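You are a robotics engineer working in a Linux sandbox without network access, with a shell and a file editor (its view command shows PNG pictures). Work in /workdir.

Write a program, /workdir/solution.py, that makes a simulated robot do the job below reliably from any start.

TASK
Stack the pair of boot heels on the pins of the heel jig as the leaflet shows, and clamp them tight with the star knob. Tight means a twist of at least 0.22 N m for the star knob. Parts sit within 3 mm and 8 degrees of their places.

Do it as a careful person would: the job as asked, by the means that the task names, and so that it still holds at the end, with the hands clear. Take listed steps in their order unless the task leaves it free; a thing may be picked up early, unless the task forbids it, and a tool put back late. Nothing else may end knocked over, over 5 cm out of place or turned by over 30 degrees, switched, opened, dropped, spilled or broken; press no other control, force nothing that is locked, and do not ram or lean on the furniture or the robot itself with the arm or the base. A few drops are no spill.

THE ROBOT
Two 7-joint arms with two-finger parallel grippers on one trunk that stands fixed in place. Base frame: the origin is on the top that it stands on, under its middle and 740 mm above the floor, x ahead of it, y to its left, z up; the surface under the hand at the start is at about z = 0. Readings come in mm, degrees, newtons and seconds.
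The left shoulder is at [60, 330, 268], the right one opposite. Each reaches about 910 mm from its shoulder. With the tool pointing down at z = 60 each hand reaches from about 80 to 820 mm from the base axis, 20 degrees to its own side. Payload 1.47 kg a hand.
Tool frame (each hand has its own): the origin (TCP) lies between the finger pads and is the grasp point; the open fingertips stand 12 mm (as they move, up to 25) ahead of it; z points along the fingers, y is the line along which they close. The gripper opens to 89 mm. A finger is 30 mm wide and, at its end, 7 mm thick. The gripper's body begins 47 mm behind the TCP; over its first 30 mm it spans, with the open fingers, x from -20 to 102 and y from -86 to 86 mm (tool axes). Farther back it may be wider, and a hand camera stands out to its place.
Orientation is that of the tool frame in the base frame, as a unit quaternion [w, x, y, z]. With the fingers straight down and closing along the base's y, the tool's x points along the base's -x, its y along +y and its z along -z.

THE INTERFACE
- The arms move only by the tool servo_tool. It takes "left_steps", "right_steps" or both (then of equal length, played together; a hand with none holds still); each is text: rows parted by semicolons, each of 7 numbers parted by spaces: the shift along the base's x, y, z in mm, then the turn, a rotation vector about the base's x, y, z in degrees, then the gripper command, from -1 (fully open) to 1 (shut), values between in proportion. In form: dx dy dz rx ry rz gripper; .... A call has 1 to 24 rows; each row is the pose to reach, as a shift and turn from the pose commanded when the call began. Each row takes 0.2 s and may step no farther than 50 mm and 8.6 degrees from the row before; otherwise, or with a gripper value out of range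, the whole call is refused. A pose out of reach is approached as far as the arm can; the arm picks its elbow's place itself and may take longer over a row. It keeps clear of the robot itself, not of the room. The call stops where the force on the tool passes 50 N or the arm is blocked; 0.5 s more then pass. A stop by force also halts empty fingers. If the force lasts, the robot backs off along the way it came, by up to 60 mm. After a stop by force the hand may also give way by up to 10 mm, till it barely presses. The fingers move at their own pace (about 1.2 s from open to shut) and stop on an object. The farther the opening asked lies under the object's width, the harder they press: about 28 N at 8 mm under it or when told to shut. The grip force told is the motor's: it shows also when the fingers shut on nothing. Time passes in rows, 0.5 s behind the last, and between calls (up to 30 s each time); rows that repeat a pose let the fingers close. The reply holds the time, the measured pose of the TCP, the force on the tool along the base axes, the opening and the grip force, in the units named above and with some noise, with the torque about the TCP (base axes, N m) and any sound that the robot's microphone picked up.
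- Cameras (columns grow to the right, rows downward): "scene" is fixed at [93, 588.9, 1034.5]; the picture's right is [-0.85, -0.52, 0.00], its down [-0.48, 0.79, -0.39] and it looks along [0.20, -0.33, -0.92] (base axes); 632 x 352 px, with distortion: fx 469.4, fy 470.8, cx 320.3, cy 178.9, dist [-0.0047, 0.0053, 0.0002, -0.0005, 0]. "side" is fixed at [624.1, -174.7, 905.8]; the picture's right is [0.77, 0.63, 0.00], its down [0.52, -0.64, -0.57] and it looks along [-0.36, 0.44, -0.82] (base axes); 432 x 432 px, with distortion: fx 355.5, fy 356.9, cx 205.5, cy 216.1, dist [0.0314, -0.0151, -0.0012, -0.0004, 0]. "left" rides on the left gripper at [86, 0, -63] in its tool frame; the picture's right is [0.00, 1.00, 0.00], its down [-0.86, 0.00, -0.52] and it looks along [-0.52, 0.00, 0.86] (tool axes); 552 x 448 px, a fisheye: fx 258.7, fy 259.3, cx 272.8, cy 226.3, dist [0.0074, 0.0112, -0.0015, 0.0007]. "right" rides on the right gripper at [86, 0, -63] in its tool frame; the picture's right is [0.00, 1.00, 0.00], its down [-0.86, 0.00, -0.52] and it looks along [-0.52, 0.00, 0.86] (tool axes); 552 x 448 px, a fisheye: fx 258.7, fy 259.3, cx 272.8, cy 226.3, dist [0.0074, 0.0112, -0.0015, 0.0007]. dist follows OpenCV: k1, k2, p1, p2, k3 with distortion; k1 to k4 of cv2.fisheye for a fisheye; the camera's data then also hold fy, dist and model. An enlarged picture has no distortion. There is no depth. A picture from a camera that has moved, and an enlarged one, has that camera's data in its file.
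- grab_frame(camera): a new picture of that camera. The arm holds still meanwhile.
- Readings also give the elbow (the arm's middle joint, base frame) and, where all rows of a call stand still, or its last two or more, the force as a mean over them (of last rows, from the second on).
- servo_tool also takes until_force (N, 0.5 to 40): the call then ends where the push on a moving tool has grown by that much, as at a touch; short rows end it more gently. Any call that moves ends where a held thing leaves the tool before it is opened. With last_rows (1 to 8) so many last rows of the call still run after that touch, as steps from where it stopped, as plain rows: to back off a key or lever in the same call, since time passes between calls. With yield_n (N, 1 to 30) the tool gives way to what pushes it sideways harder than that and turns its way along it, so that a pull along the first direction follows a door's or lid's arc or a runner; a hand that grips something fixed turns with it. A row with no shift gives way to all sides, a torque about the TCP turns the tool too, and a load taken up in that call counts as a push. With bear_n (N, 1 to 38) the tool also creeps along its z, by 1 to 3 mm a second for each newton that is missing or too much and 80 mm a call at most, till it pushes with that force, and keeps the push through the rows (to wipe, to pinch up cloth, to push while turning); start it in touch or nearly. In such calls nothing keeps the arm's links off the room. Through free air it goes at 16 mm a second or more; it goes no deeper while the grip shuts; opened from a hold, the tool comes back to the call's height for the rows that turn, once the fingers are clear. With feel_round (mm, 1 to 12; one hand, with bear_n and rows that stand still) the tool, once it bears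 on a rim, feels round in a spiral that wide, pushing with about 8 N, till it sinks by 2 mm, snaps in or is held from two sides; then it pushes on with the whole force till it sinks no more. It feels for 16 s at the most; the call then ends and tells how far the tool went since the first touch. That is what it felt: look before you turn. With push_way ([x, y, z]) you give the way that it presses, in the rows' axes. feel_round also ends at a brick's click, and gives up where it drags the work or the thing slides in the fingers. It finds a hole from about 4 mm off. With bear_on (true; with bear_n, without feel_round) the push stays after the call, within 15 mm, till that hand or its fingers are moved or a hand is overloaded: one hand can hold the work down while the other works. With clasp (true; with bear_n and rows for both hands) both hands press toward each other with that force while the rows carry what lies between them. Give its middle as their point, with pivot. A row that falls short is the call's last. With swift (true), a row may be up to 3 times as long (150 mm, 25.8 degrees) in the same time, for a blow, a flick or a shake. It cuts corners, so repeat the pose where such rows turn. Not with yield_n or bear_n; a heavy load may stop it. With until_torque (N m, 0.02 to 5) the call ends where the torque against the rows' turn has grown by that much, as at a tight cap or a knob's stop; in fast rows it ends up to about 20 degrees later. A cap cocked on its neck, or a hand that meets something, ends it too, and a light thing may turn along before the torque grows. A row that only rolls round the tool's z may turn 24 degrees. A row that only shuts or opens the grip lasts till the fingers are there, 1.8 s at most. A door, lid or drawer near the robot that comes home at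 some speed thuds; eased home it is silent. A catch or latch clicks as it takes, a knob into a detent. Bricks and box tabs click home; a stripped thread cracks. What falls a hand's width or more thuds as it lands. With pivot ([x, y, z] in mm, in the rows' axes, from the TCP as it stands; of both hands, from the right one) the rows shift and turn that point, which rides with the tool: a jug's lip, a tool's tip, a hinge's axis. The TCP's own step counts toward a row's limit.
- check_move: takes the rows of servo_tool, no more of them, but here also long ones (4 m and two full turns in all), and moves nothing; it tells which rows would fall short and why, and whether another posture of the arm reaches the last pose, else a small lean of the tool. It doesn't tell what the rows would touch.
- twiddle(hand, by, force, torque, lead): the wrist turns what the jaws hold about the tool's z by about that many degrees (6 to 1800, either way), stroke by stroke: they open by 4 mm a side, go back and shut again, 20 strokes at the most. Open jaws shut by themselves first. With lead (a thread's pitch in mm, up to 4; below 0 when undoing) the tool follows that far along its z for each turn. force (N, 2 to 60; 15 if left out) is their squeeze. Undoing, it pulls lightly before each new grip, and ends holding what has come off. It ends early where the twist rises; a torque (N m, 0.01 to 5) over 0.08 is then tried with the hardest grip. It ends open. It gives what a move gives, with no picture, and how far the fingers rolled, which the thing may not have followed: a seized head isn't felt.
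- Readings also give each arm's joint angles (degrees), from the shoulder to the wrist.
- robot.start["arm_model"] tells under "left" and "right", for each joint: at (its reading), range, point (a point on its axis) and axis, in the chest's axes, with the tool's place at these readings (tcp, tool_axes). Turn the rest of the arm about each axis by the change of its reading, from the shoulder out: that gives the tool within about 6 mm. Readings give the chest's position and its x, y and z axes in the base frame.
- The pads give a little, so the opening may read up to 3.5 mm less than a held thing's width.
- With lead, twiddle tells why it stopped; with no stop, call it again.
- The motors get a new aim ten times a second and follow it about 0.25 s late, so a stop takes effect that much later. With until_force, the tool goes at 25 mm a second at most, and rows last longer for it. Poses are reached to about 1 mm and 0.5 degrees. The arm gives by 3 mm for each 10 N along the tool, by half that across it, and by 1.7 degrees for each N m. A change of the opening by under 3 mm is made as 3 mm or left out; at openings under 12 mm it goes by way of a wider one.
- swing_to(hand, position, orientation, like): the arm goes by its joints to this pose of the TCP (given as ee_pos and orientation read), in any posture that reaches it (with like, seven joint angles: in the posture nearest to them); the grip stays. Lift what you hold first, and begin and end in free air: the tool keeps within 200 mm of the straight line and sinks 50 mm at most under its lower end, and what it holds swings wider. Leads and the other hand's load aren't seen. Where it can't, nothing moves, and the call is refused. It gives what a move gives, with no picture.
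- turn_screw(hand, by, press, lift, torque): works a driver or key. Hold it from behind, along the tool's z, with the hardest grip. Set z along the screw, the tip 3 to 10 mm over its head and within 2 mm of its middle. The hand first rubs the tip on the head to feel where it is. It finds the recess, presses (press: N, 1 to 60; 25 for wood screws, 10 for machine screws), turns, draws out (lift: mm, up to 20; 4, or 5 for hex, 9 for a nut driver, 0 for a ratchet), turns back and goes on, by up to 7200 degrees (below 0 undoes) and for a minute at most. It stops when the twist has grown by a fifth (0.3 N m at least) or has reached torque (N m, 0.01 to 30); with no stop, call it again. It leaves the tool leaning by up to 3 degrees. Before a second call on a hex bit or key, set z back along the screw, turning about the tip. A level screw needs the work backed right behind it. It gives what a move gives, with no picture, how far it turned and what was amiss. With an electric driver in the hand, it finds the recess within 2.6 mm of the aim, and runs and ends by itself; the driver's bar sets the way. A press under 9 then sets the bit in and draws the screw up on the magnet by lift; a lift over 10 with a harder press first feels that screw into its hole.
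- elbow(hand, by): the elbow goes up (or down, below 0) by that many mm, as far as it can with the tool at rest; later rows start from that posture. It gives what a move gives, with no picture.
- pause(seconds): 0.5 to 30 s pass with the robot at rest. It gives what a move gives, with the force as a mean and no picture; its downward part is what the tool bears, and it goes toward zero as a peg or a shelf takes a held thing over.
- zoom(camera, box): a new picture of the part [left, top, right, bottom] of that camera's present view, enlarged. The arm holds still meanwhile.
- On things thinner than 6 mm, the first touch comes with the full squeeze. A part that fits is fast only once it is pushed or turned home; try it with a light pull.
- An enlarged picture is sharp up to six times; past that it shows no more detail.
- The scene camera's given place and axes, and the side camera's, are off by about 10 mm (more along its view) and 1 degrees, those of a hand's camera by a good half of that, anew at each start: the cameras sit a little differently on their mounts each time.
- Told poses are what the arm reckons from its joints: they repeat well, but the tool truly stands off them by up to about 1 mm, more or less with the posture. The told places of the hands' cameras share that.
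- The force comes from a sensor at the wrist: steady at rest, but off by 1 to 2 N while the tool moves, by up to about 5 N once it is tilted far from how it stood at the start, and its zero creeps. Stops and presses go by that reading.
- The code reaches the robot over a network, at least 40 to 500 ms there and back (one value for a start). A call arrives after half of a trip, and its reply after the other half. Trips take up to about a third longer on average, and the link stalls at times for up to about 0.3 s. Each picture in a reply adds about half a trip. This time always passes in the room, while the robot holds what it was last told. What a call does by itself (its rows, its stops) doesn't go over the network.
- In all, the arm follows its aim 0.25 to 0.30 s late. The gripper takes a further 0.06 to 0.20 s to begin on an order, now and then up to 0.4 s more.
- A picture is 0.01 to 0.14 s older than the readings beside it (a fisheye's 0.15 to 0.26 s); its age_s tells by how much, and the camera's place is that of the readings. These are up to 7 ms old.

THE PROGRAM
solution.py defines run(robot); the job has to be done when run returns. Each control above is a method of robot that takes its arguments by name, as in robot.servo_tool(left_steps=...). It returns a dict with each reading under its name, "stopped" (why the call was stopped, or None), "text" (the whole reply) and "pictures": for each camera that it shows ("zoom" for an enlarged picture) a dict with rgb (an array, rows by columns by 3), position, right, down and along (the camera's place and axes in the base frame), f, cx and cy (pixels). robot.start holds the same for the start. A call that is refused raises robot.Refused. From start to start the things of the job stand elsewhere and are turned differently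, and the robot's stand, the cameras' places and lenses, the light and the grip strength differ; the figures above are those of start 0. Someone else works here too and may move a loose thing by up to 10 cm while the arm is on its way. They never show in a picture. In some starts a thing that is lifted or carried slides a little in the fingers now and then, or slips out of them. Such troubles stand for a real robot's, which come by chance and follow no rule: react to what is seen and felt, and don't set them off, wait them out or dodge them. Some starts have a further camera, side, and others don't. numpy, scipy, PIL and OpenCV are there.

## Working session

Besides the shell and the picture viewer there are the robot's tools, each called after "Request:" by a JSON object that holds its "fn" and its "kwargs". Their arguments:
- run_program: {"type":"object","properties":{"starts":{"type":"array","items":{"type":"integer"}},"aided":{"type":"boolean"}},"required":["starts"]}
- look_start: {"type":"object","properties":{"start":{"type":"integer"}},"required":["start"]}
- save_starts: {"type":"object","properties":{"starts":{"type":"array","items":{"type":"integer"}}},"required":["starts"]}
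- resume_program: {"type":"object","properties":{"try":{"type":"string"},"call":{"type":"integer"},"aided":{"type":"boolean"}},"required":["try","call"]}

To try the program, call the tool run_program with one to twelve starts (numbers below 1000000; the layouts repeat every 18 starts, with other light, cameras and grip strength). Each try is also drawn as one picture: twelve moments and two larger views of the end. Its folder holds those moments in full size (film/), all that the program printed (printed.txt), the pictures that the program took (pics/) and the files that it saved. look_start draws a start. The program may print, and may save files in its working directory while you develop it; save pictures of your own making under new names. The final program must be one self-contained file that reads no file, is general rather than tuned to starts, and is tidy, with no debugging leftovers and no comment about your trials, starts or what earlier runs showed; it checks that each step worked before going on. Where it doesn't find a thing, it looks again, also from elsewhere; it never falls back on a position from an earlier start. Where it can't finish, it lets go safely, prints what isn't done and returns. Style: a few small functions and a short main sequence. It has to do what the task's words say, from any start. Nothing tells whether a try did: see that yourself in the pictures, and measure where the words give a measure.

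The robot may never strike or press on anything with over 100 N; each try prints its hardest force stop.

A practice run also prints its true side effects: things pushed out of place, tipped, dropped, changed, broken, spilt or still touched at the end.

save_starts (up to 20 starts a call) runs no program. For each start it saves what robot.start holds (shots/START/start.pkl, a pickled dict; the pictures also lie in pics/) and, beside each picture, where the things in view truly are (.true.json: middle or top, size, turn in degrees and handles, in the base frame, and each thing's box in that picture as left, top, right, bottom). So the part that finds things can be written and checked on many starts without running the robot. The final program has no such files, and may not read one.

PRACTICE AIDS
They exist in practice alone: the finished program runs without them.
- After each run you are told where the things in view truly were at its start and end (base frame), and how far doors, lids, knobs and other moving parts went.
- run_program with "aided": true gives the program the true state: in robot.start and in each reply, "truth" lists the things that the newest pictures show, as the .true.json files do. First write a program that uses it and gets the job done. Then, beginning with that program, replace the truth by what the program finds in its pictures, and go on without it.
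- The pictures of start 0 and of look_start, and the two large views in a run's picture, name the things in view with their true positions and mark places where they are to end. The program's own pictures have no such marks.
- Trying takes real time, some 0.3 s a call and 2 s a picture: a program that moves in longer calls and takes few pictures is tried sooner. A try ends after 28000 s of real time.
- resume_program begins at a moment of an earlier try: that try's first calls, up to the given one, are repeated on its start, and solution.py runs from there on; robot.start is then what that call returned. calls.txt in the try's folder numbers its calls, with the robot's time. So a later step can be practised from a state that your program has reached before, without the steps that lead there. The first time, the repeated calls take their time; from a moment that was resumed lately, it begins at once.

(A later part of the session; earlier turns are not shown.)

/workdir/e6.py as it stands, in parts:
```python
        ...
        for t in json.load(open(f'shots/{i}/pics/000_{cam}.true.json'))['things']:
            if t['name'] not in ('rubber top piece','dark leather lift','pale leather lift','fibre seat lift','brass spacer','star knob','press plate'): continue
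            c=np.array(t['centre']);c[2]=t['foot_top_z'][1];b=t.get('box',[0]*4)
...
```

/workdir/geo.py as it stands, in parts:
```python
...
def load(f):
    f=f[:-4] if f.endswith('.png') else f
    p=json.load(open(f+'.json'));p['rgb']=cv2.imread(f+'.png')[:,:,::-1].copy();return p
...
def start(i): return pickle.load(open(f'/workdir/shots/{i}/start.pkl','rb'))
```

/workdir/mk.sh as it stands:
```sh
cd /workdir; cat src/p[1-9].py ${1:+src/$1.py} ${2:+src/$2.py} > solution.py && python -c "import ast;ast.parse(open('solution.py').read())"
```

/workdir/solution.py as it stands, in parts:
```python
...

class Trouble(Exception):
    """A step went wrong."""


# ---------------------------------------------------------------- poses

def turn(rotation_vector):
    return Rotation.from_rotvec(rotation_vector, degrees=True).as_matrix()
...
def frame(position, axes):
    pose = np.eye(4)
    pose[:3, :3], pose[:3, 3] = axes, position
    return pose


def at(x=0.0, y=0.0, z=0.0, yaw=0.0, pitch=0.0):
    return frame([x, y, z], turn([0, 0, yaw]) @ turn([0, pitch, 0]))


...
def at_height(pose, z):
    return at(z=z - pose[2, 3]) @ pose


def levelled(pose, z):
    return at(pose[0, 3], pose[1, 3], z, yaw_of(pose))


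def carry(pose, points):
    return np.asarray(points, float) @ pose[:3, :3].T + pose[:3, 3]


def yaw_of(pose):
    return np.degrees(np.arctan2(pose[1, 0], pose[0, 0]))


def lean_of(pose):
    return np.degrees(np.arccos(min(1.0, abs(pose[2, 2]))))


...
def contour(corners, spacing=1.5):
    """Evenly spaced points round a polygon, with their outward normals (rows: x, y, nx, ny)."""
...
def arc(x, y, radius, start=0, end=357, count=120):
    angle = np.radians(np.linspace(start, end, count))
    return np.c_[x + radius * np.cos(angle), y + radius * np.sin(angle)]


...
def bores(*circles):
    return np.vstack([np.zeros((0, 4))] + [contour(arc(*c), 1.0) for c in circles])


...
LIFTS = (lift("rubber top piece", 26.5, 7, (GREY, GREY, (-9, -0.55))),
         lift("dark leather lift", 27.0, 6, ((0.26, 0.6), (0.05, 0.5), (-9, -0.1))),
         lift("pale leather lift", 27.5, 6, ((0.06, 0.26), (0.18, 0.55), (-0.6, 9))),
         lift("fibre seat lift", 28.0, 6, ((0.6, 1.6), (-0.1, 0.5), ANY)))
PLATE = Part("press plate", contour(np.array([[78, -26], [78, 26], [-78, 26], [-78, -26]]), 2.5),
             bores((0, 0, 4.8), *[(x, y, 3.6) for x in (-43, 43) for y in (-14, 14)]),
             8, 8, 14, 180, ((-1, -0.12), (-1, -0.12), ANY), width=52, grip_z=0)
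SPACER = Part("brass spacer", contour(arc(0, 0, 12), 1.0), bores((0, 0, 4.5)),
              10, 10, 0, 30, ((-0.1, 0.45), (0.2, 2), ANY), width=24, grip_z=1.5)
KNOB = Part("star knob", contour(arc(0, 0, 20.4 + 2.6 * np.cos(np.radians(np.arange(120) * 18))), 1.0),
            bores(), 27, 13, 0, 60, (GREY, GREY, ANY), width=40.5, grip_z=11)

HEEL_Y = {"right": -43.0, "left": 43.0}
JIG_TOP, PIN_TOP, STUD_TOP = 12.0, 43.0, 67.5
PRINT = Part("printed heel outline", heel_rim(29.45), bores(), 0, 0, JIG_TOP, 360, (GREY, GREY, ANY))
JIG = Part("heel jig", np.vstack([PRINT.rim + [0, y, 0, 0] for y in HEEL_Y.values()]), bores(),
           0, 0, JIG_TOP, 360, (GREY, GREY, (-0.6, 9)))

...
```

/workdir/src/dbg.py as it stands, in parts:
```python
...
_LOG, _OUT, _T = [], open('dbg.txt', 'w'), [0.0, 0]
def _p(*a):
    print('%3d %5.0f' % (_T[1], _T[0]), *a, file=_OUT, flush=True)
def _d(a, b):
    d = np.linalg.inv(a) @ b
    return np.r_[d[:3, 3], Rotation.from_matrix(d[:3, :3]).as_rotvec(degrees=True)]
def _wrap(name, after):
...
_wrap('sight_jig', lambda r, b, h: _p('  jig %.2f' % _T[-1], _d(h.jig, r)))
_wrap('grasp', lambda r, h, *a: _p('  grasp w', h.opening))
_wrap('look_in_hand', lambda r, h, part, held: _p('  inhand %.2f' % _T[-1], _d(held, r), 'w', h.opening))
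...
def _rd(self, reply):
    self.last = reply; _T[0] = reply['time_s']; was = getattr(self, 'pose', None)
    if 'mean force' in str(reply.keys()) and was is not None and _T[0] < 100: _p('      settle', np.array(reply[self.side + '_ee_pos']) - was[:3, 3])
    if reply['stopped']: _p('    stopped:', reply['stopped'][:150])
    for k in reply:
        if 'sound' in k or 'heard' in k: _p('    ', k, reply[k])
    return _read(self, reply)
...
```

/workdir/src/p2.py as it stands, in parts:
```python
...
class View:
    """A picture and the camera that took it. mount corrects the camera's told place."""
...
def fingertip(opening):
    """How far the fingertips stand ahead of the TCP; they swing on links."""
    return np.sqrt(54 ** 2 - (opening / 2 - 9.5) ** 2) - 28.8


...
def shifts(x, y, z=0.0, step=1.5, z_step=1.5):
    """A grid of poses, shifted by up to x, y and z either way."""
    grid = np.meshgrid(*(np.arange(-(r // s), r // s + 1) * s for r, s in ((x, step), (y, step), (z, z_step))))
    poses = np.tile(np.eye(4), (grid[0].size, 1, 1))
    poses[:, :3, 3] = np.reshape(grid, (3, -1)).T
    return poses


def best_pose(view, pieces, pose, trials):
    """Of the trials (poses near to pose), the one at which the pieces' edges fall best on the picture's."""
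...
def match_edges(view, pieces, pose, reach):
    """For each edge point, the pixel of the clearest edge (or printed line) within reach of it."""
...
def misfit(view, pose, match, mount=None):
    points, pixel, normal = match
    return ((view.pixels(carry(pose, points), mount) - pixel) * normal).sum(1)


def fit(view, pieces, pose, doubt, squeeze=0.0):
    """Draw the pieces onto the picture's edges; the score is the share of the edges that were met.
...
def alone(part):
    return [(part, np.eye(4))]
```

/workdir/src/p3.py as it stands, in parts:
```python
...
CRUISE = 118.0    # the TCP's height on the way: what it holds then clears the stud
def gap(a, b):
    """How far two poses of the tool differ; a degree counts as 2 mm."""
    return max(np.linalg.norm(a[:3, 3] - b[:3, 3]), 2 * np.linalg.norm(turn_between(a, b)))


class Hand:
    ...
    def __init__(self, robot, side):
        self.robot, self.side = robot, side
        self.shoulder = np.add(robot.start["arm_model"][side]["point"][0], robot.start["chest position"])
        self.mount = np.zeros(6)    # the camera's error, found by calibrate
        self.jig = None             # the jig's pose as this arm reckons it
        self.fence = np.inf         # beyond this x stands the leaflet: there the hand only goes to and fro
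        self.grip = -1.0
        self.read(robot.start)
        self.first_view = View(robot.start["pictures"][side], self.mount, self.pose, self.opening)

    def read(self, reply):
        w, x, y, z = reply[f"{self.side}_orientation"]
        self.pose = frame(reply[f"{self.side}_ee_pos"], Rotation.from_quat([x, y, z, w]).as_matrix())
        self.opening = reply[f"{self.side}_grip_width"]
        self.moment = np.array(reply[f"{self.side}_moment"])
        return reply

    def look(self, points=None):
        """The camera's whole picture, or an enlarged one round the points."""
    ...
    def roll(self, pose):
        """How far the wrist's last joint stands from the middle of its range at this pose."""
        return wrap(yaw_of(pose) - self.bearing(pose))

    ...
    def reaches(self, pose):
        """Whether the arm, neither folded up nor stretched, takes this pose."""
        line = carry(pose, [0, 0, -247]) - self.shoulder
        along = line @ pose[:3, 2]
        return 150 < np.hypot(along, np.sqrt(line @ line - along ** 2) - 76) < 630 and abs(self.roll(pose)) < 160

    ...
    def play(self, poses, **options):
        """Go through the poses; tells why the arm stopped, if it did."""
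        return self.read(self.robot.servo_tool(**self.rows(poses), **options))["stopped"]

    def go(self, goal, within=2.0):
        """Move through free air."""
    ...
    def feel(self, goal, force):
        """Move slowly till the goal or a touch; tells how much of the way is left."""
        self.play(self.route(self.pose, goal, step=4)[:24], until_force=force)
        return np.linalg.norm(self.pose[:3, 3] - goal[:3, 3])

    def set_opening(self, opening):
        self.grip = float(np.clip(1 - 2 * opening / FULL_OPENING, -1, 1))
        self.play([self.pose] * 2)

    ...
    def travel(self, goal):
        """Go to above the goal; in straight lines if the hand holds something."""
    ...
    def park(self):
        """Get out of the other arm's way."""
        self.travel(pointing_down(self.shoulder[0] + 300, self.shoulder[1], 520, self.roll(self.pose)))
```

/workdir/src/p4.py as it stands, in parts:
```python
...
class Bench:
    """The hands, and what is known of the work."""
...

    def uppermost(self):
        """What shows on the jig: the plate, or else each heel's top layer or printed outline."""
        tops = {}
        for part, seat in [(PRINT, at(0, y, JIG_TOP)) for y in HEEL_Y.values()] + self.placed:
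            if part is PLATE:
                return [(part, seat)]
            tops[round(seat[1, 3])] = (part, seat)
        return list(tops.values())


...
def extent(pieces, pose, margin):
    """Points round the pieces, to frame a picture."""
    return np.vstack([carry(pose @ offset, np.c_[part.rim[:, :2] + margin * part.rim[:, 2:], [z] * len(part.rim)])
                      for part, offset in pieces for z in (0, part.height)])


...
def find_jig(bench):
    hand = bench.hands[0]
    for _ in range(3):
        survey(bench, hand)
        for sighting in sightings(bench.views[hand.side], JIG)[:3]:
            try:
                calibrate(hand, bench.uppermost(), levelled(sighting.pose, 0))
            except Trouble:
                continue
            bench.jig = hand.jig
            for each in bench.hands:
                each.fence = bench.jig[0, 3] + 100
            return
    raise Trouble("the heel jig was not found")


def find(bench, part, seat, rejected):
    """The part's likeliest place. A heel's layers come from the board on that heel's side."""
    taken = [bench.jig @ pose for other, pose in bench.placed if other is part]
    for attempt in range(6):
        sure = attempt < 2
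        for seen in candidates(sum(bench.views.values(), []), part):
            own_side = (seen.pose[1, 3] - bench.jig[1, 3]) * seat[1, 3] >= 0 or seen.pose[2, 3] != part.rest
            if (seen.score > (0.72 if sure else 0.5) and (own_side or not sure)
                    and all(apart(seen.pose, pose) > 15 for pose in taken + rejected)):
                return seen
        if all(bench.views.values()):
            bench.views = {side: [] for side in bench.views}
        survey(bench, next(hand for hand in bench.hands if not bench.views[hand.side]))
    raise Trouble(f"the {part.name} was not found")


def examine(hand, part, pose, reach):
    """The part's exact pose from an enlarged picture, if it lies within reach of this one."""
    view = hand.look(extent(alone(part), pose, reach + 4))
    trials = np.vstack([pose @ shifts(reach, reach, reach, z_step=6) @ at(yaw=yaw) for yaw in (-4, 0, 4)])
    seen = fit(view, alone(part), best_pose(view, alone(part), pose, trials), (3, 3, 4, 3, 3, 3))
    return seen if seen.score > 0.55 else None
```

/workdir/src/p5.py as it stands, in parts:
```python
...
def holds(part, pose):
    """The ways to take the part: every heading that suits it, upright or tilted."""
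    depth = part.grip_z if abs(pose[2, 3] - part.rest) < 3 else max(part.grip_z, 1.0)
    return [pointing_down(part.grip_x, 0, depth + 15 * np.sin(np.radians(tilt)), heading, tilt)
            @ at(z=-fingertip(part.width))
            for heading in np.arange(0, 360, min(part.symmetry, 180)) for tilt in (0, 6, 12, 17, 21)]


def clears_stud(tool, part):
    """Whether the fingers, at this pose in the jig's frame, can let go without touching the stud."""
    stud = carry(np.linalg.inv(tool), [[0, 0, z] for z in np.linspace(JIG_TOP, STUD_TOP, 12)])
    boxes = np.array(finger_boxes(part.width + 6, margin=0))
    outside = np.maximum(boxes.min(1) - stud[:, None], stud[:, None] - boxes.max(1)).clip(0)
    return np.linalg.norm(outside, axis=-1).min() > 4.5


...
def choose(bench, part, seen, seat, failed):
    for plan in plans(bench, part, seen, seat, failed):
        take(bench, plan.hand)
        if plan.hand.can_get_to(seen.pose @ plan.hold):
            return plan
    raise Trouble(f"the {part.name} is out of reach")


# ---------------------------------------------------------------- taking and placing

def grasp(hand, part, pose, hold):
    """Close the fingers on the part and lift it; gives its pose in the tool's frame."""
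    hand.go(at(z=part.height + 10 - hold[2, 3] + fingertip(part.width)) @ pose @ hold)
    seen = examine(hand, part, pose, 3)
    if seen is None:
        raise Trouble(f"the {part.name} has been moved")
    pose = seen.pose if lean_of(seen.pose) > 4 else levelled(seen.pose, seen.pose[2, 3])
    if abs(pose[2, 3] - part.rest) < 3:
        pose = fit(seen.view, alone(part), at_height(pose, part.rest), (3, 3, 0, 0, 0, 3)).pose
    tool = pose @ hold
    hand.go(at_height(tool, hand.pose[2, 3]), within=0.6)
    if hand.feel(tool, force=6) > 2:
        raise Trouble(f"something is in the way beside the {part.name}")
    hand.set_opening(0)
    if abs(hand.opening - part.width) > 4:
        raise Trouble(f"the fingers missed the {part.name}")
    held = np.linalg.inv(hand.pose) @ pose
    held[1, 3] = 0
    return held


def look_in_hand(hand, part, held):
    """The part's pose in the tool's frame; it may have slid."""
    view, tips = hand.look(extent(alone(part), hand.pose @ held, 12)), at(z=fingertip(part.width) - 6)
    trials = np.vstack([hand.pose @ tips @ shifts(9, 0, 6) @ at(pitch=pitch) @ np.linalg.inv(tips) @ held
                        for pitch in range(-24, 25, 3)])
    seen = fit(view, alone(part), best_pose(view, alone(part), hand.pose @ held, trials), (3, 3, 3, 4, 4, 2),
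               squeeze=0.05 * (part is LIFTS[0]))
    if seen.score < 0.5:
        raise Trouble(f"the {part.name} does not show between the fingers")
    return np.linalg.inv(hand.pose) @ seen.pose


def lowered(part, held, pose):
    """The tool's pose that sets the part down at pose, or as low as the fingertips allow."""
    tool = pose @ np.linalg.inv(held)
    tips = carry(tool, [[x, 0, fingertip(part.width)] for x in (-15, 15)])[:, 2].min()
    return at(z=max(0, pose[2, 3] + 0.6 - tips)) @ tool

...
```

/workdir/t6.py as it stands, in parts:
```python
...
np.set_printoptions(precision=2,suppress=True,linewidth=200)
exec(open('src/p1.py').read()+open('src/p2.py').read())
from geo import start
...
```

```bash
cd /workdir && cat > t7.py <<'E'
import pickle,sys,numpy as np,cv2,dataclasses
np.set_printoptions(precision=2,suppress=True,linewidth=200)
exec(open('src/p1.py').read()+open('src/p2.py').read())
S=[]
for run in ('014','015','018','019'):
  for call,name,lens,mount,tool,op,p0,p1,sc in pickle.load(open(f'runs/{run}_start4/fits.pkl','rb')):
    if name=='star knob' and sc>0.8:
        S.append((View(dict(lens,rgb=cv2.imdecode(lens['rgb'],1)),mount,tool,op),p1))
def knob(v):
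    a=np.radians(np.arange(120)*18)
    return dataclasses.replace(KNOB,rim=contour(arc(0,0,v[0]+v[1]*np.cos(a)+v[2]*np.cos(2*a)+v[4]*np.cos(3*a)),1.0),wall=v[3])
def ev(v,show=False):
    k=knob(v); t=0
    for view,p in S:
        r=fit(view,alone(k),p,(3,3,3,0.5,0.5,3))
        m=match_edges(view,alone(k),r.pose,1.0); e=misfit(view,r.pose,m)[m[2].any(1)]
        t+=np.mean(np.minimum(abs(e),0.4))
        if show: print(r.pose[:3,3],'%.2f'%r.score, '%.3f'%np.median(abs(e)))
    return t
v=np.array([20.4,2.6,0,13,0]); print(ev(v,True))
for it,step in enumerate((0.2,0.1,0.05)):
  for i in (1,2,4,3):
    best=ev(v)
    for sg in (1,-1):
      while True:
        w=v.copy(); w[i]+=sg*step*(3 if i==3 else 1); e=ev(w)
        if e<best: best,v=e,w
        else: break
  print(v,best)
ev(v,True)
k=knob(v); print(k.rim[:,0].max(),k.rim[:,1].max())
E
python t7.py
```

```text
[115.81  57.93  -1.45] 0.85 0.086
[179.06 102.18  -0.83] 0.91 0.101
[179.39 102.92  -1.02] 0.91 0.108
[266.59 -58.32  76.07] 0.92 0.076
[267.52 -59.12  54.26] 0.87 0.099
[267.27 -59.76  53.51] 0.87 0.143
0.7751614384520993
[20.4  2.8  0.  12.4  0. ] 0.678418372398282
[20.4  2.7  0.  12.7  0. ] 0.6336845571152269
[20.4  2.7  0.  12.7  0. ] 0.6336845571152269
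[115.95  57.99  -1.35] 0.87 0.054
[179.42 102.05  -0.51] 0.91 0.071
[179.7  102.72  -0.75] 0.93 0.070
[267.4  -58.31  76.67] 0.95 0.050
[267.74 -59.06  54.41] 0.87 0.081
[267.53 -59.59  53.43] 0.86 0.097
23.03256119352321 20.60811062489118
```

```bash
cd /workdir && python - <<'E'
s=open('src/p1.py').read()
s=s.replace('''class Trouble(Exception):
    """A step went wrong."""
''','''class Trouble(Exception):
    """A step went wrong."""


class Missing(Trouble):
    """A thing shows nowhere, so that trying again is of no use."""
''')
s=s.replace('20.4 + 2.6 * np.cos','20.3 + 2.7 * np.cos').replace('bores(), 27, 13, 0, 60','bores(), 27, 12.7, 0, 60')
s=s.replace('''JIG_TOP, PIN_TOP, STUD_TOP = 12.0, 43.0, 67.5
''','''JIG_TOP, PIN_TOP, STUD_TOP = 12.0, 43.0, 67.5
LEAD_IN, PITCH = 6.0, 1.25    # the knob slips this far onto the stud before its thread begins
TIGHT, AIM = 0.3, 0.42        # N m: the least twist taken as tight, with room for noise, and the twist aimed at
''')
open('src/p1.py','w').write(s)

s=open('src/p3.py').read()
s=s.replace('''        self.grip = -1.0
''','''        self.grip = -1.0
        self.source = None          # the tool's pose where it took what it holds
''')
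open('src/p3.py','w').write(s)

s=open('src/p4.py').read()
s=s.replace('''    raise Trouble("the heel jig was not found")''','''    raise Missing("the heel jig was not found")''')
s=s.replace('''    raise Trouble(f"the {part.name} was not found")''','''    raise Missing(f"the {part.name} was not found")''')
s=s.replace('''            bench.views = {side: [] for side in bench.views}
''','''            bench.forget()
''')
s=s.replace('''    def uppermost(self):''','''    def forget(self):
        self.views = {side: [] for side in self.views}

    def uppermost(self):''')
s=s.replace('''    return seen if seen.score > 0.55 else None
''','''    if seen.score < 0.55:
        raise Trouble(f"the {part.name} is not where it was seen")
    return seen
''')
open('src/p4.py','w').write(s)

s=open('src/p5.py').read()
s=s[:s.index('# ---------------------------------------------------------------- taking and placing')]
s+='''# ---------------------------------------------------------------- taking and placing

def grasp(hand, part, pose, hold):
    """Close the fingers on the part; gives its pose in the tool's frame."""
    hand.go(at_height(pose @ hold, CRUISE))
    hand.go(at(z=part.height + 10 - hold[2, 3] + fingertip(part.width)) @ pose @ hold)
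    seen = examine(hand, part, pose, 3)
    pose = seen.pose if lean_of(seen.pose) > 4 else levelled(seen.pose, seen.pose[2, 3])
    tool = (at_height(pose, part.rest) if abs(pose[2, 3] - part.rest) < 3 else pose) @ hold
    hand.go(at_height(tool, hand.pose[2, 3]), within=0.6)
    if hand.feel(tool, force=6) > 2:
        raise Trouble(f"something is in the way beside the {part.name}")
    hand.set_opening(0)
    hand.source = hand.pose
    if abs(hand.opening - part.width) > 4:
        raise Trouble(f"the fingers missed the {part.name}")
    return np.linalg.inv(hand.pose) @ pose


def fetch(bench, part, seat, rejected, failed):
    """Find the part and take it. Places and grips that prove bad are added to rejected and failed."""
    seen = find(bench, part, seat, rejected)
    rejected.append(seen.pose)
    plan = choose(bench, part, seen, seat, failed)
    plan.hand.travel(seen.pose @ plan.hold)
    plan.hand.set_opening(part.width + 12)
    pose = examine(plan.hand, part, seen.pose, 12).pose
    rejected.pop()
    failed.append(pose @ plan.hold)
    held = grasp(plan.hand, part, levelled(pose, pose[2, 3]), plan.hold)
    failed.pop()
    return plan, held


def let_go(hand):
    hand.set_opening(hand.opening + 7)
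    hand.go(at_height(hand.pose, max(CRUISE, hand.pose[2, 3])))


def put_back(hand):
    """Set down what the hand still holds where it took it, and get clear."""
    if hand.grip == 1 and hand.opening > 3 and gap(hand.pose, hand.source) > 3:
        with suppress(Trouble):
            hand.travel(hand.source)
            hand.feel(hand.source, force=8)
    let_go(hand)


def look_in_hand(hand, part, held):
    """The part's pose in the tool's frame: it may have slid, and rubber is narrower in the grip."""
    view, tips = hand.look(extent(alone(part), hand.pose @ held, 12)), at(z=fingertip(part.width) - 6)
    trials = np.vstack([hand.pose @ tips @ shifts(9, 0, 6) @ at(pitch=pitch) @ np.linalg.inv(tips) @ held
                        for pitch in range(-24, 25, 3)])
    seen = fit(view, alone(part), best_pose(view, alone(part), hand.pose @ held, trials), (3, 3, 3, 4, 4, 2),
               squeeze=0.05 * (part is LIFTS[0]))
    if seen.score < 0.5:
        raise Trouble(f"the {part.name} does not show between the fingers")
    return np.linalg.inv(hand.pose) @ seen.pose


def sight_jig(bench, hand):
    """The jig's pose as the camera sees it from here, which takes the arm's own error out."""
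    pieces = bench.uppermost()
    seen = fit(hand.look(extent(pieces, hand.jig, 6)), pieces, hand.jig, (2, 2, 2, 0.3, 0.3, 1))
    return levelled(seen.pose, seen.pose[2, 3]) if seen.score > 0.5 else hand.jig


def lowered(part, held, pose):
    """The tool's pose that sets the part down at pose, or as low as the fingertips allow."""
    tool = pose @ np.linalg.inv(held)
    tips = carry(tool, [[x, 0, fingertip(part.width)] for x in (-15, 15)])[:, 2].min()
    return at(z=max(0, pose[2, 3] + 0.6 - tips)) @ tool


def thread_on(bench, hand, part, held, seat):
    """Lower the part over the pins or the stud, down to its seat."""
    entry = PIN_TOP if part in LIFTS else STUD_TOP
    caught = (STUD_TOP if part in (SPACER, KNOB) else PIN_TOP) - 3
    over = hand.jig @ seat @ np.linalg.inv(held)
    hand.travel(next((at(x) @ over for x in (-90, 90) if part is PLATE and hand.reaches(at(x) @ over)), over))
    jig = sight_jig(bench, hand)
    hand.travel(over)
    for _ in range(3):
        hand.go(jig @ at_height(seat, entry + 12) @ np.linalg.inv(held))
        held = look_in_hand(hand, part, held)
        if not clears_stud(seat @ np.linalg.inv(held), part):
            raise Trouble(f"the {part.name} has slid in the fingers")
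        hand.go(jig @ at_height(seat, entry + 3) @ np.linalg.inv(held), within=0.3)
        hand.feel(lowered(part, held, jig @ seat), force=8)
        if (np.linalg.inv(jig) @ hand.pose @ held)[2, 3] > caught and hand.opening > 3:
            hand.play([hand.pose] * 2, bear_n=8, feel_round=4, push_way=[0, 0, -1])
        if (np.linalg.inv(jig) @ hand.pose @ held)[2, 3] < caught:
            return
    raise Trouble(f"the {part.name} does not go down")


def is_seated(hand, part, seat):
    pose = hand.jig @ seat
    seen = fit(hand.look(extent(alone(part), pose, 8)), alone(part), pose, (1, 1, 1, 0.5, 0.5, 2))
    return seen.score > 0.55 and np.linalg.norm(seen.pose[:3, 3] - pose[:3, 3]) < 3.5


def stack(bench, part, seat):
    """Bring the part to its seat; after a mishap, look for it anew. Gives the hand that did it."""
    rejected, failed = [], []
    for _ in range(7):
        try:
            plan, held = fetch(bench, part, seat, rejected, failed)
            thread_on(bench, plan.hand, part, held, plan.seat)
            let_go(plan.hand)
            if not is_seated(plan.hand, part, plan.seat):
                raise Trouble(f"the {part.name} does not sit in its place")
        except Missing:
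            raise
        except Trouble as trouble:
            print(f"Trying again: {trouble}.")
            for hand in bench.hands:
                put_back(hand)
            bench.forget()
        else:
            bench.placed.append((part, plan.seat))
            return plan.hand
    raise Trouble(f"the {part.name} could not be put in its place")


# ---------------------------------------------------------------- clamping

def twist(hand):
    """The twist that it takes to turn the knob a little farther."""
    unloaded, twists = hand.moment[2], []
    hand.set_opening(0)
    for _ in range(5):
        hand.play([hand.pose @ at(yaw=1.5)] * 3, until_torque=0.8)
        twists.append(hand.moment[2] - unloaded)
    hand.set_opening(KNOB.width + 20)
    return np.median(twists)


def clamp(hand, seat):
    """Screw the knob, which sits on the stud, down onto the spacer till it is tight."""
    seen = examine(hand, KNOB, hand.jig @ seat, 3)
    grips = [hand.jig @ at(z=seat[2, 3], yaw=yaw_of(seen.pose) - yaw_of(hand.jig)) @ hold
             for hold in holds(KNOB, at()) if lean_of(hold) < 1]
    tool = min(grips, key=lambda grip: abs(hand.roll(grip)))
    hand.set_opening(KNOB.width + 20)
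    hand.travel(tool)
    hand.feel(tool, force=6)
    for _ in range(7):
        if hand.read(hand.robot.twiddle(hand=hand.side, by=1800, lead=PITCH, torque=AIM))["stopped"]:
            if tool[2, 3] - hand.pose[2, 3] > 4 and twist(hand) > TIGHT:
                return
    raise Trouble("the star knob did not come tight")


def run(robot):
    bench = Bench(robot)
    steps, z = [], JIG_TOP
    for part in LIFTS:
        steps += [(part, at(0, y, z)) for y in HEEL_Y.values()]
        z += part.height
    steps += [(PLATE, at(z=z, yaw=90)), (SPACER, at(z=z + PLATE.height)), (KNOB, at(z=STUD_TOP - LEAD_IN))]
    try:
        find_jig(bench)
        for part, seat in steps:
            hand = stack(bench, part, seat)
        clamp(hand, bench.placed[-1][1])
        print("Both heels are stacked and clamped tight.")
    except (Trouble, robot.Refused) as trouble:
        undone = [f"put on the {part.name}" for part, _ in steps[len(bench.placed):]] + ["tighten the star knob"]
        print(f"Stopped: {trouble}. Still to do: {', '.join(undone)}.")
    for hand in bench.hands:
        with suppress(Trouble, robot.Refused):
            put_back(hand)
            hand.park()
'''
open('src/p5.py','w').write(s)

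s=open('src/dbg.py').read()
s=s.replace("    if 'mean force' in str(reply.keys()) and was is not None and _T[0] < 100: _p('      settle', np.array(reply[self.side + '_ee_pos']) - was[:3, 3])\n","    if 'strokes' in reply: _p('    twiddle', reply['fingers rolled'], reply[self.side + '_ee_pos'])\n")
s=s.replace("; was = getattr(self, 'pose', None)","")
s=s.replace("_wrap('grasp'","_wrap('is_seated', lambda r, h, part, seat: _p('  seated', r, '%.2f' % _T[-1], _d(h.jig @ seat, _LOG[-1][7])))\n_wrap('twist', lambda r, h: _p('  twist', r))\n_wrap('fetch', lambda *a: 0)\n_wrap('thread_on', lambda *a: 0)\n_wrap('clamp', lambda *a: _p('DONE'))\n_wrap('grasp'")
open('src/dbg.py','w').write(s)
E
sh mk.sh dbg
```

```text
(no output)
```

Request:
{"fn": "run_program", "kwargs": {"starts": [4,5,6,8]}}

```text
start 4: the program ran to its end; ended at 732 s after 381 calls; force stops 0; side effects: none; picture: runs/020_start4/film.png
truly, at the start (base frame, mm): rubber top piece middle [326.0, 260.0, 25.0], turned -101.0 degrees; rubber top piece middle [256.0, -321.0, 25.0], turned -96.0 degrees; dark leather lift middle [221.0, 182.0, 24.0], turned -95.0 degrees; dark leather lift middle [269.0, -230.0, 24.0], turned -99.0 degrees; pale leather lift middle [234.0, 273.0, 24.0], turned -98.0 degrees; pale leather lift middle [346.0, -335.0, 24.0], turned -99.0 degrees; fibre seat lift middle [312.0, 169.0, 24.0], turned -98.0 degrees; fibre seat lift middle [360.0, -244.0, 24.0], turned -102.0 degrees; press plate middle [387.0, -35.0, 18.0], turned -88.0 degrees; brass spacer middle [164.0, -178.0, 5.0], turned -57.0 degrees; star knob middle [117.0, 58.0, 14.0], turned 27.0 degrees; heel leaflet middle [549.0, -103.0, 133.0], turned -90.0 degrees; wooden block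 middle [387.0, -35.0, 7.0], turned -88.0 degrees; lift board middle [273.0, 221.0, 11.0], turned -98.0 degrees
truly, at the end (base frame, mm): rubber top piece middle [269.0, -17.0, 16.0], turned -90.0 degrees; rubber top piece middle [269.0, -103.0, 16.0], turned -90.0 degrees; dark leather lift middle [269.0, -17.0, 22.0], turned -90.0 degrees; dark leather lift middle [268.0, -103.0, 22.0], turned -90.0 degrees; pale leather lift middle [268.0, -17.0, 28.0], turned -90.0 degrees; pale leather lift middle [269.0, -103.0, 28.0], turned -90.0 degrees; fibre seat lift middle [268.0, -17.0, 34.0], turned -90.0 degrees; fibre seat lift middle [268.0, -103.0, 34.0], turned -90.0 degrees; press plate middle [268.0, -59.0, 41.0], turned -91.0 degrees; brass spacer middle [268.0, -60.0, 50.0], turned -45.0 degrees; star knob middle [268.0, -60.0, 69.0], turned 124.0 degrees
Both heels are stacked and clamped tight.

start 5: the program ran to its end; ended at 702 s after 390 calls; force stops 0; side effects: none; picture: runs/020_start5/film.png
truly, at the start (base frame, mm): rubber top piece middle [303.0, 350.0, 25.0], turned -90.0 degrees; rubber top piece middle [173.0, -207.0, 25.0], turned -82.0 degrees; dark leather lift middle [217.0, 252.0, 24.0], turned -84.0 degrees; dark leather lift middle [164.0, -116.0, 24.0], turned -85.0 degrees; pale leather lift middle [211.0, 344.0, 24.0], turned -87.0 degrees; pale leather lift middle [264.0, -200.0, 24.0], turned -85.0 degrees; fibre seat lift middle [308.0, 258.0, 24.0], turned -87.0 degrees; fibre seat lift middle [256.0, -108.0, 24.0], turned -88.0 degrees; press plate middle [427.0, 119.0, 18.0], turned -112.0 degrees; brass spacer middle [507.0, -156.0, 5.0], turned -145.0 degrees; star knob middle [357.0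, -55.0, 14.0], turned 123.0 degrees; wooden block middle [427.0, 119.0, 7.0], turned -112.0 degrees; heel leaflet middle [619.0, 105.0, 133.0], turned -91.0 degrees; lift board middle [259.0, 301.0, 11.0], turned -87.0 degrees; lift board middle [214.0, -158.0, 11.0], turned -85.0 degrees; die spring middle [421.0, -302.0, 31.0], turned 90.0 degrees
truly, at the end (base frame, mm): rubber top piece middle [319.0, 133.0, 16.0], turned -90.0 degrees; rubber top piece middle [319.0, 47.0, 15.0], turned -91.0 degrees; dark leather lift middle [318.0, 133.0, 22.0], turned -90.0 degrees; dark leather lift middle [319.0, 47.0, 22.0], turned -90.0 degrees; pale leather lift middle [318.0, 133.0, 28.0], turned -89.0 degrees; pale leather lift middle [318.0, 47.0, 28.0], turned -90.0 degrees; fibre seat lift middle [318.0, 133.0, 34.0], turned -90.0 degrees; fibre seat lift middle [318.0, 47.0, 34.0], turned -90.0 degrees; press plate middle [318.0, 90.0, 41.0], turned -90.0 degrees; brass spacer middle [319.0, 90.0, 50.0], turned 96.0 degrees; star knob middle [318.0, 90.0, 68.0], turned 113.0 degrees
Both heels are stacked and clamped tight.

start 6: the program ran to its end; ended at 12 s after 5 calls; force stops 0; side effects: none; picture: runs/020_start6/film.png
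truly, at the start (base frame, mm): rubber top piece middle [241.0, 232.0, 25.0], turned -89.0 degrees; rubber top piece middle [191.0, -315.0, 25.0], turned -102.0 degrees; dark leather lift middle [156.0, 134.0, 24.0], turned -83.0 degrees; dark leather lift middle [214.0, -226.0, 24.0], turned -105.0 degrees; pale leather lift middle [149.0, 226.0, 24.0], turned -86.0 degrees; pale leather lift middle [280.0, -338.0, 24.0], turned -105.0 degrees; fibre seat lift middle [247.0, 141.0, 24.0], turned -86.0 degrees; fibre seat lift middle [303.0, -249.0, 24.0], turned -108.0 degrees; press plate middle [370.0, 2.0, 18.0], turned -64.0 degrees; brass spacer middle [418.0, -119.0, 5.0], turned -42.0 degrees; star knob middle [407.0, -199.0, 14.0], turned 15.0 degrees; heel leaflet middle [569.0, -96.0, 133.0], turned -91.0 degrees; wooden block middle [370.0, 2.0, 7.0], turned -64.0 degrees; lift board middle [198.0, 183.0, 11.0], turned -86.0 degrees; lift board middle [247.0, -282.0, 11.0], turned -105.0 degrees
truly, at the end (base frame, mm): rubber top piece middle [241.0, 232.0, 25.0], turned -89.0 degrees; rubber top piece middle [191.0, -315.0, 25.0], turned -102.0 degrees; dark leather lift middle [156.0, 134.0, 24.0], turned -83.0 degrees; dark leather lift middle [214.0, -226.0, 24.0], turned -105.0 degrees; pale leather lift middle [149.0, 226.0, 24.0], turned -86.0 degrees; pale leather lift middle [280.0, -338.0, 24.0], turned -105.0 degrees; fibre seat lift middle [247.0, 141.0, 24.0], turned -86.0 degrees; fibre seat lift middle [303.0, -249.0, 24.0], turned -108.0 degrees; press plate middle [370.0, 2.0, 18.0], turned -64.0 degrees; brass spacer middle [418.0, -119.0, 5.0], turned -42.0 degrees; star knob middle [407.0, -199.0, 14.0], turned 15.0 degrees
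Stopped: the left arm stopped: stopped (left hand): the arm was blocked (forearm on something outside); the commanded pose is now the measured one. Still to do: put on the rubber top piece, put on the rubber top piece, put on the dark leather lift, put on the dark leather lift, put on the pale leather lift, put on the pale leather lift, put on the fibre seat lift, put on the fibre seat lift, put on the press plate, put on the brass spacer, put on the star knob, tighten the star knob.

start 8: the program ran to its end; ended at 720 s after 370 calls; force stops 0; side effects: none; picture: runs/020_start8/film.png
truly, at the start (base frame, mm): rubber top piece middle [307.0, 219.0, 25.0], turned -95.0 degrees; rubber top piece middle [227.0, -329.0, 25.0], turned -87.0 degrees; dark leather lift middle [212.0, 131.0, 24.0], turned -89.0 degrees; dark leather lift middle [226.0, -237.0, 24.0], turned -90.0 degrees; pale leather lift middle [215.0, 223.0, 24.0], turned -92.0 degrees; pale leather lift middle [319.0, -329.0, 24.0], turned -90.0 degrees; fibre seat lift middle [303.0, 127.0, 24.0], turned -92.0 degrees; fibre seat lift middle [318.0, -237.0, 24.0], turned -93.0 degrees; press plate middle [406.0, -27.0, 18.0], turned -93.0 degrees; brass spacer middle [401.0, -263.0, 5.0], turned 143.0 degrees; star knob middle [142.0, 11.0, 14.0], turned 29.0 degrees; heel leaflet middle [582.0, -60.0, 133.0], turned -90.0 degrees; wooden block middle [406.0, -27.0, 7.0], turned -93.0 degrees; lift board middle [259.0, 175.0, 11.0], turned -92.0 degrees; lift board middle [272.0, -283.0, 11.0], turned -90.0 degrees
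truly, at the end (base frame, mm): rubber top piece middle [269.0, -17.0, 16.0], turned -90.0 degrees; rubber top piece middle [269.0, -103.0, 15.0], turned -90.0 degrees; dark leather lift middle [269.0, -17.0, 22.0], turned -90.0 degrees; dark leather lift middle [269.0, -103.0, 22.0], turned -90.0 degrees; pale leather lift middle [268.0, -17.0, 28.0], turned -90.0 degrees; pale leather lift middle [268.0, -103.0, 28.0], turned -90.0 degrees; fibre seat lift middle [268.0, -17.0, 34.0], turned -89.0 degrees; fibre seat lift middle [268.0, -103.0, 34.0], turned -90.0 degrees; press plate middle [269.0, -60.0, 41.0], turned -90.0 degrees; brass spacer middle [268.0, -60.0, 50.0], turned 52.0 degrees; star knob middle [268.0, -60.0, 68.0], turned -70.0 degrees
Both heels are stacked and clamped tight.
```

```bash
cd /workdir && cat > sm.sh <<'E'
for d in runs/$1_start*; do echo "== $d"; grep -E '!!|stopped|refused|Trace|Error|cal |twi|seated False|DONE|sound|heard' $d/dbg.txt | grep -v 'rose to the torque' | cut -c1-${2:-150}; done
E
sh sm.sh 020; cat runs/020_start6/calls.txt; cat runs/020_start6/printed.txt | cut -c1-200; python - <<'E'
from geo import *
import numpy as np
for i in range(18):
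    s=start(i); print(i, s['left_ee_pos'], s['left_elbow'], s['left_joint angles'], s['right_ee_pos'])
E
```

```text
== runs/020_start4
 26    47 cal right [  4.67   3.74 -10.96  -0.05   0.37  -0.18] [267.2  -59.49] -0.09
219   331     stopped: stopped in row 3 (right hand): the force on the tool changed by as much as was asked; the commanded pose now lies on the row's 
220   337     stopped: stopped in row 2 (right hand): it sank and bears again, or is held from two sides; the commanded pose is now the measured one
301   456 cal left [ 3.24 -0.74  6.61 -0.06  0.63 -0.1 ] [268.78 -59.24] -0.53
357   538     stopped: stopped in row 3 (right hand): the force on the tool changed by as much as was asked; the commanded pose now lies on the row's 
358   543     stopped: stopped in row 2 (right hand): it sank and bears again, or is held from two sides; the commanded pose is now the measured one
368   622     twiddle 1060.0 [267.9, -60.5, 92.9]
369   690     twiddle 950.0 [267.9, -60.1, 90.7]
370   713     twiddle 9.0 [267.8, -60.0, 90.5]
377   725   twist 0.39
377   725 DONE
== runs/020_start5
 26    42 cal right [ 7.36  5.55  7.95 -0.45  0.14  0.02] [316.84  90.99] -0.04
 69   104 cal left [2.83 0.56 0.63 0.69 0.76 0.52] [318.64  90.45] 0.41
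 99   146     stopped: stopped in row 8 (left hand): the force on the tool changed by as much as was asked; the commanded pose now lies on the row's l
275   378     stopped: stopped in row 3 (right hand): the force on the tool changed by as much as was asked; the commanded pose now lies on the row's 
377   582     twiddle 1060.0 [318.0, 90.1, 92.4]
378   648     twiddle 900.0 [317.6, 89.9, 89.4]
379   685     twiddle 255.0 [317.3, 90.0, 89.7]
386   695   twist 0.49
386   695 DONE
== runs/020_start6
  1     6     stopped: stopped (left hand): the arm was blocked (forearm on something outside); the commanded pose is now the measured one
  1     6   !! survey the left arm stopped: stopped (left hand): the arm was blocked (forearm on something outside); the commanded pose is now the mea
== runs/020_start8
 26    47 cal right [-0.37  0.54 11.09  0.29  0.02 -0.01] [268.97 -60.16] -0.0
316   472     stopped: stopped in row 3 (right hand): the force on the tool changed by as much as was asked; the commanded pose now lies on the row's 
317   478     stopped: stopped in row 2 (right hand): it sank and bears again, or is held from two sides; the commanded pose is now the measured one
348   521     stopped: stopped in row 3 (right hand): the force on the tool changed by as much as was asked; the commanded pose now lies on the row's 
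357   601     twiddle 1070.0 [268.0, -58.5, 94.7]
358   666     twiddle 940.0 [268.0, -59.9, 92.8]
359   702     twiddle 205.0 [267.7, -60.3, 91.8]
366   713   twist 0.49
366   713 DONE
1 5.8 s swing_to
2 6.9 s servo_tool
3 9.2 s swing_to
4 10.3 s servo_tool
5 11.5 s swing_to
Stopped: the left arm stopped: stopped (left hand): the arm was blocked (forearm on something outside); the commanded pose is now the measured one. Still to do: put on the rubber top piece, put on the
0 [66.0, 623.5, 368.5] [39.1, 206.1, 537.9] [-82.1, -35.2, -4.5, 125.1, -2.6, 90.0, 94.3] [386.7, 61.6, 295.7]
1 [68.6, 730.3, 294.4] [56.0, 303.8, 565.0] [-85.8, -15.2, -2.7, 121.7, -0.7, 73.4, 91.8] [389.4, 38.3, 304.5]
2 [371.0, 383.4, 320.2] [-20.9, 218.9, 532.0] [-44.6, -36.4, 25.4, 130.5, 14.9, 83.4, 154.4] [387.7, -56.1, 332.2]
3 [384.2, 373.6, 353.8] [3.0, 197.1, 528.1] [-55.5, -37.1, 32.9, 122.6, 19.2, 89.7, 151.5] [462.4, 9.1, 317.4]
4 [332.4, 367.9, 356.6] [-38.2, 182.9, 508.1] [-49.1, -45.3, 25.1, 128.6, 17.6, 93.7, 150.2] [461.4, -29.4, 362.5]
5 [431.9, 473.4, 299.2] [63.0, 257.9, 556.9] [-65.7, -20.5, 38.2, 120.9, 12.8, 75.8, 147.5] [389.7, 38.1, 293.2]
6 [363.7, 330.6, 349.0] [-42.0, 221.0, 526.0] [-38.2, -38.9, 25.6, 126.8, 15.7, 89.3, 162.1] [379.9, -95.1, 357.6]
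7 [354.6, 542.8, 371.6] [21.3, 285.1, 560.0] [-43.6, -21.7, 6.1, 114.6, 2.3, 86.9, 142.1] [462.9, 3.8, 352.3]
8 [438.6, 410.6, 335.2] [27.2, 299.1, 562.0] [-27.6, -18.3, 13.0, 117.3, 4.1, 80.6, 164.2] [389.4, -39.3, 291.4]
9 [366.6, 400.5, 354.7] [127.0, 97.0, 440.0] [-97.5, -61.8, 43.6, 120.9, 39.7, 107.8, 121.0] [319.4, -22.6, 370.6]
10 [426.9, 386.5, 301.1] [30.0, 226.2, 544.9] [-56.5, -28.4, 38.5, 125.3, 17.6, 78.0, 154.8] [517.0, 13.3, 295.8]
11 [331.7, 507.3, 352.4] [3.0, 240.0, 545.9] [-51.3, -30.7, 13.2, 124.0, 6.7, 86.1, 139.7] [384.8, 72.8, 334.2]
12 [378.3, 266.4, 312.3] [-19.0, 420.0, 540.0] [39.6, -33.0, -21.4, 130.8, -11.7, 80.6, -156.7] [505.7, -101.4, 275.8]
13 [388.5, 453.9, 329.7] [30.0, 224.8, 545.0] [-60.3, -29.8, 30.3, 123.7, 14.6, 82.8, 144.7] [317.1, 47.2, 369.7]
14 [388.0, 252.2, 310.8] [-24.9, 362.9, 551.0] [18.8, -28.0, -4.4, 129.7, -2.1, 78.2, -164.7] [444.9, -127.6, 273.0]
15 [410.6, 433.6, 357.8] [11.8, 289.0, 559.0] [-30.7, -22.1, 11.4, 116.9, 4.2, 84.7, 159.3] [387.2, 60.5, 353.5]
16 [327.9, 379.8, 373.9] [-35.2, 188.9, 512.0] [-49.2, -44.0, 22.9, 125.7, 15.8, 95.7, 149.3] [463.2, 0.8, 309.9]
17 [415.7, 335.0, 294.4] [14.0, 190.0, 527.0] [-57.5, -36.2, 43.7, 128.1, 24.4, 80.6, 155.9] [462.4, -24.1, 344.3]
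```

View /workdir/runs/020_start6/film.png

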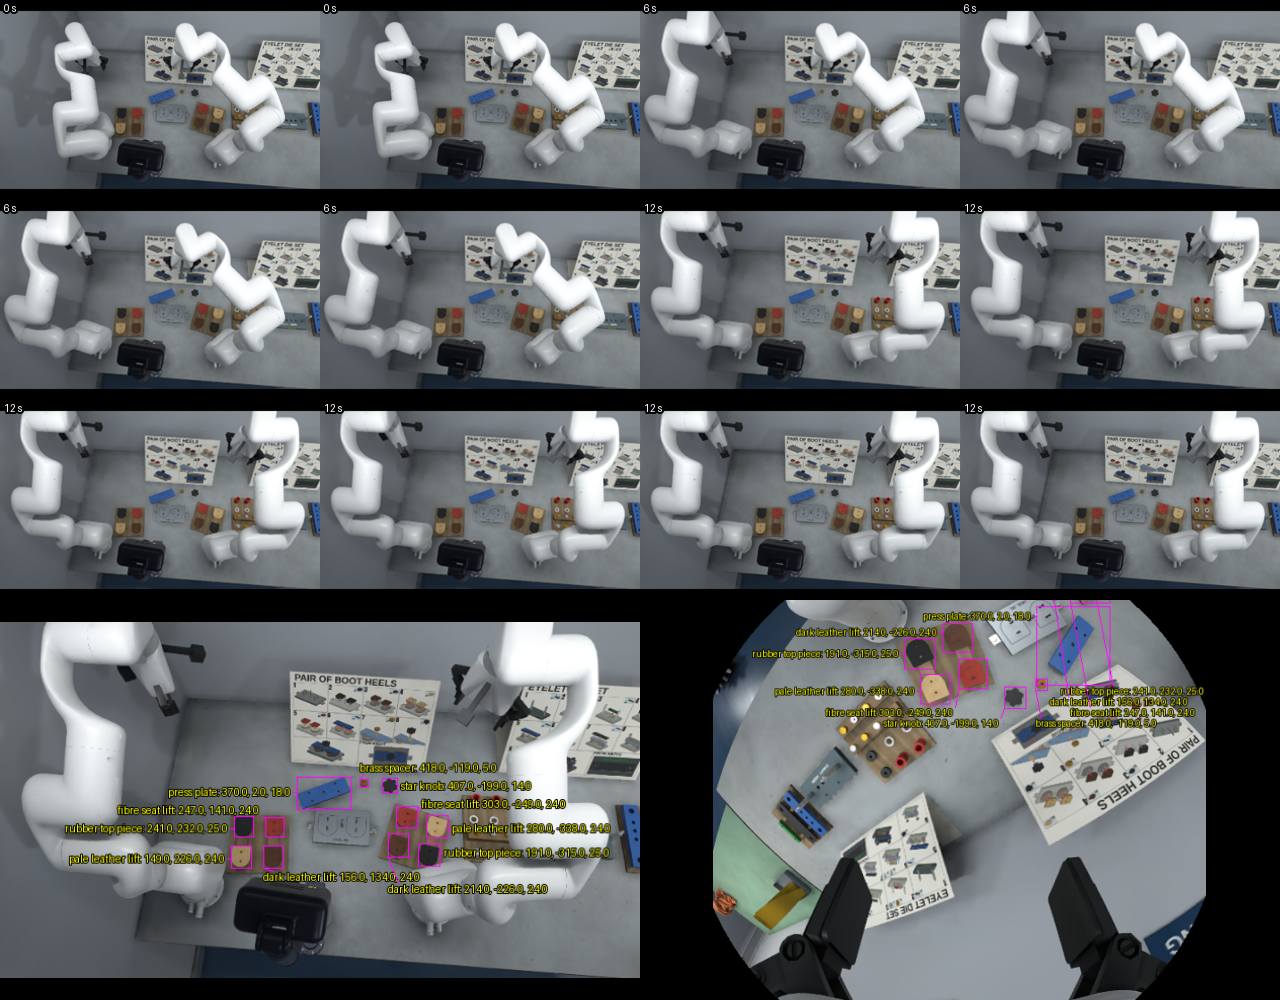

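```bash
cd /workdir && cat kin.py geo.py; ls runs; ls runs/020_start6 runs/020_start6/film; python - <<'E'
from geo import *
import numpy as np
np.set_printoptions(precision=2,suppress=True,linewidth=200)
m=start(6)['arm_model']['left']
for k,v in m.items(): print(k,np.array(v))
E
```

```text
import numpy as np
from scipy.spatial.transform import Rotation as Rot
from scipy.optimize import least_squares
class Kin:
    def __init__(s,st,side):
        m=st['arm_model'][side];s.at=np.array(m['at']);s.rng=np.array(m['range']);s.pt=np.array(m['point'])+[0,0,268];s.ax=np.array(m['axis']);s.ax/=np.linalg.norm(s.ax,axis=1)[:,None]
        s.tcp=np.array(m['tcp'])+[0,0,268];s.R=np.array(m['tool_axes']).T
    def fk(s,q):
        R=np.eye(3);t=np.zeros(3);pts=[]
        for k in range(7):
            pts.append(R@s.pt[k]+t)
            Q=Rot.from_rotvec(s.ax[k]*np.radians(q[k]-s.at[k])).as_matrix()
            t=t+R@(s.pt[k]-Q@s.pt[k]);R=R@Q
        return R@s.tcp+t,R@s.R,np.array(pts)
    def ik(s,p,R,q0,w=0.002):
        def f(q):
            a,B,_=s.fk(q);return np.r_[a-p,3*Rot.from_matrix(B@R.T).as_rotvec(degrees=True),w*(q-q0)]
        r=least_squares(f,np.clip(q0,s.rng[:,0]+.1,s.rng[:,1]-.1),bounds=(s.rng[:,0],s.rng[:,1]))
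        return r.x,np.linalg.norm(r.fun[:6])
import numpy as np, cv2, json, pickle, glob
def proj(pic,P):
    P=np.asarray(P,float)-np.array(pic['position'])
    x,y,z=P@np.array(pic['right']),P@np.array(pic['down']),P@np.array(pic['along'])
    z=np.maximum(z,1e-6);a,b=x/z,y/z
    m=pic.get('model')
    if m=='fisheye':
        r=np.hypot(a,b)+1e-12;t=np.arctan(r);k=pic['dist']
        s=t*(1+k[0]*t**2+k[1]*t**4+k[2]*t**6+k[3]*t**8)/r;a,b=a*s,b*s
    elif m=='radial':
        k1,k2,p1,p2,k3=pic['dist'];r2=a*a+b*b;s=1+k1*r2+k2*r2**2+k3*r2**3
        a,b=a*s+2*p1*a*b+p2*(r2+2*a*a),b*s+p1*(r2+2*b*b)+2*p2*a*b
    return np.stack([pic['f']*a+pic['cx']-.5,pic.get('fy',pic['f'])*b+pic['cy']-.5],-1)
def load(f):
    f=f[:-4] if f.endswith('.png') else f
    p=json.load(open(f+'.json'));p['rgb']=cv2.imread(f+'.png')[:,:,::-1].copy();return p
def plane(pic,o,u,v,nu,nv):
    U,V=np.meshgrid(np.arange(nu),np.arange(nv))
    P=np.array(o)+U[...,None]*np.array(u)+V[...,None]*np.array(v)
    q=proj(pic,P).astype(np.float32)
    return cv2.remap(pic['rgb'],q[...,0],q[...,1],cv2.INTER_CUBIC)
def truth(i):
    things={}
    for f in glob.glob(f'/workdir/shots/{i}/pics/*.true.json'):
        for t in json.load(open(f))['things']:
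            things[(t['name'],tuple(t['centre']))]=t
    return [things[k] for k in sorted(things)]
def start(i): return pickle.load(open(f'/workdir/shots/{i}/start.pkl','rb'))
002_start3
003_start3
004_start3
005_start3
006_start3
007_start3
008_start0
008_start1
008_start2
008_start3
008_start4
008_start5
008_start6
008_start7
008_start8
009_start1
010_start1
010_start10
010_start12
010_start14
010_start5
010_start9
011_start0
012_start0
012_start1
012_start11
012_start12
012_start2
012_start7
012_start9
013_start4
014_start4
015_start4
016_start4
017_start4
018_start4
019_start4
020_start4
020_start5
020_start6
020_start8
runs/020_start6:
calls.txt
dbg.txt
film
film.png
fits.pkl
pics
printed.txt
solution.py

runs/020_start6/film:
00_0s.png
01_0s.png
02_6s.png
03_6s.png
04_6s.png
05_6s.png
06_12s.png
07_12s.png
08_12s.png
09_12s.png
10_12s.png
11_12s.png
at [-38.19 -38.9   25.6  126.79  15.74  89.29 162.1 ]
range [[-175.  175.]
 [-116.  118.]
 [-175.  175.]
 [  -3.  181.]
 [-175.  175.]
 [ -95.  178.]
 [-175.  175.]]
point [[ 60.  330.    0. ]
 [ 60.  330.    0. ]
 [-84.6 216.2 228.1]
 [-41.6 221.2 257.8]
 [291.6 307.  328. ]
 [291.6 307.  328. ]
 [363.8 330.4 231. ]]
axis [[ 0.    0.   -1.  ]
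 [-0.62  0.79  0.  ]
 [ 0.49  0.39 -0.78]
 [-0.29  0.92  0.27]
 [-0.95 -0.31  0.01]
 [-0.31  0.95  0.  ]
 [ 0.    0.    1.  ]]
slides [False False False False False False False]
tcp [363.8 330.4  81.2]
tool_axes [[-1. -0.  0.]
 [-0.  1. -0.]
 [-0. -0. -1.]]
```

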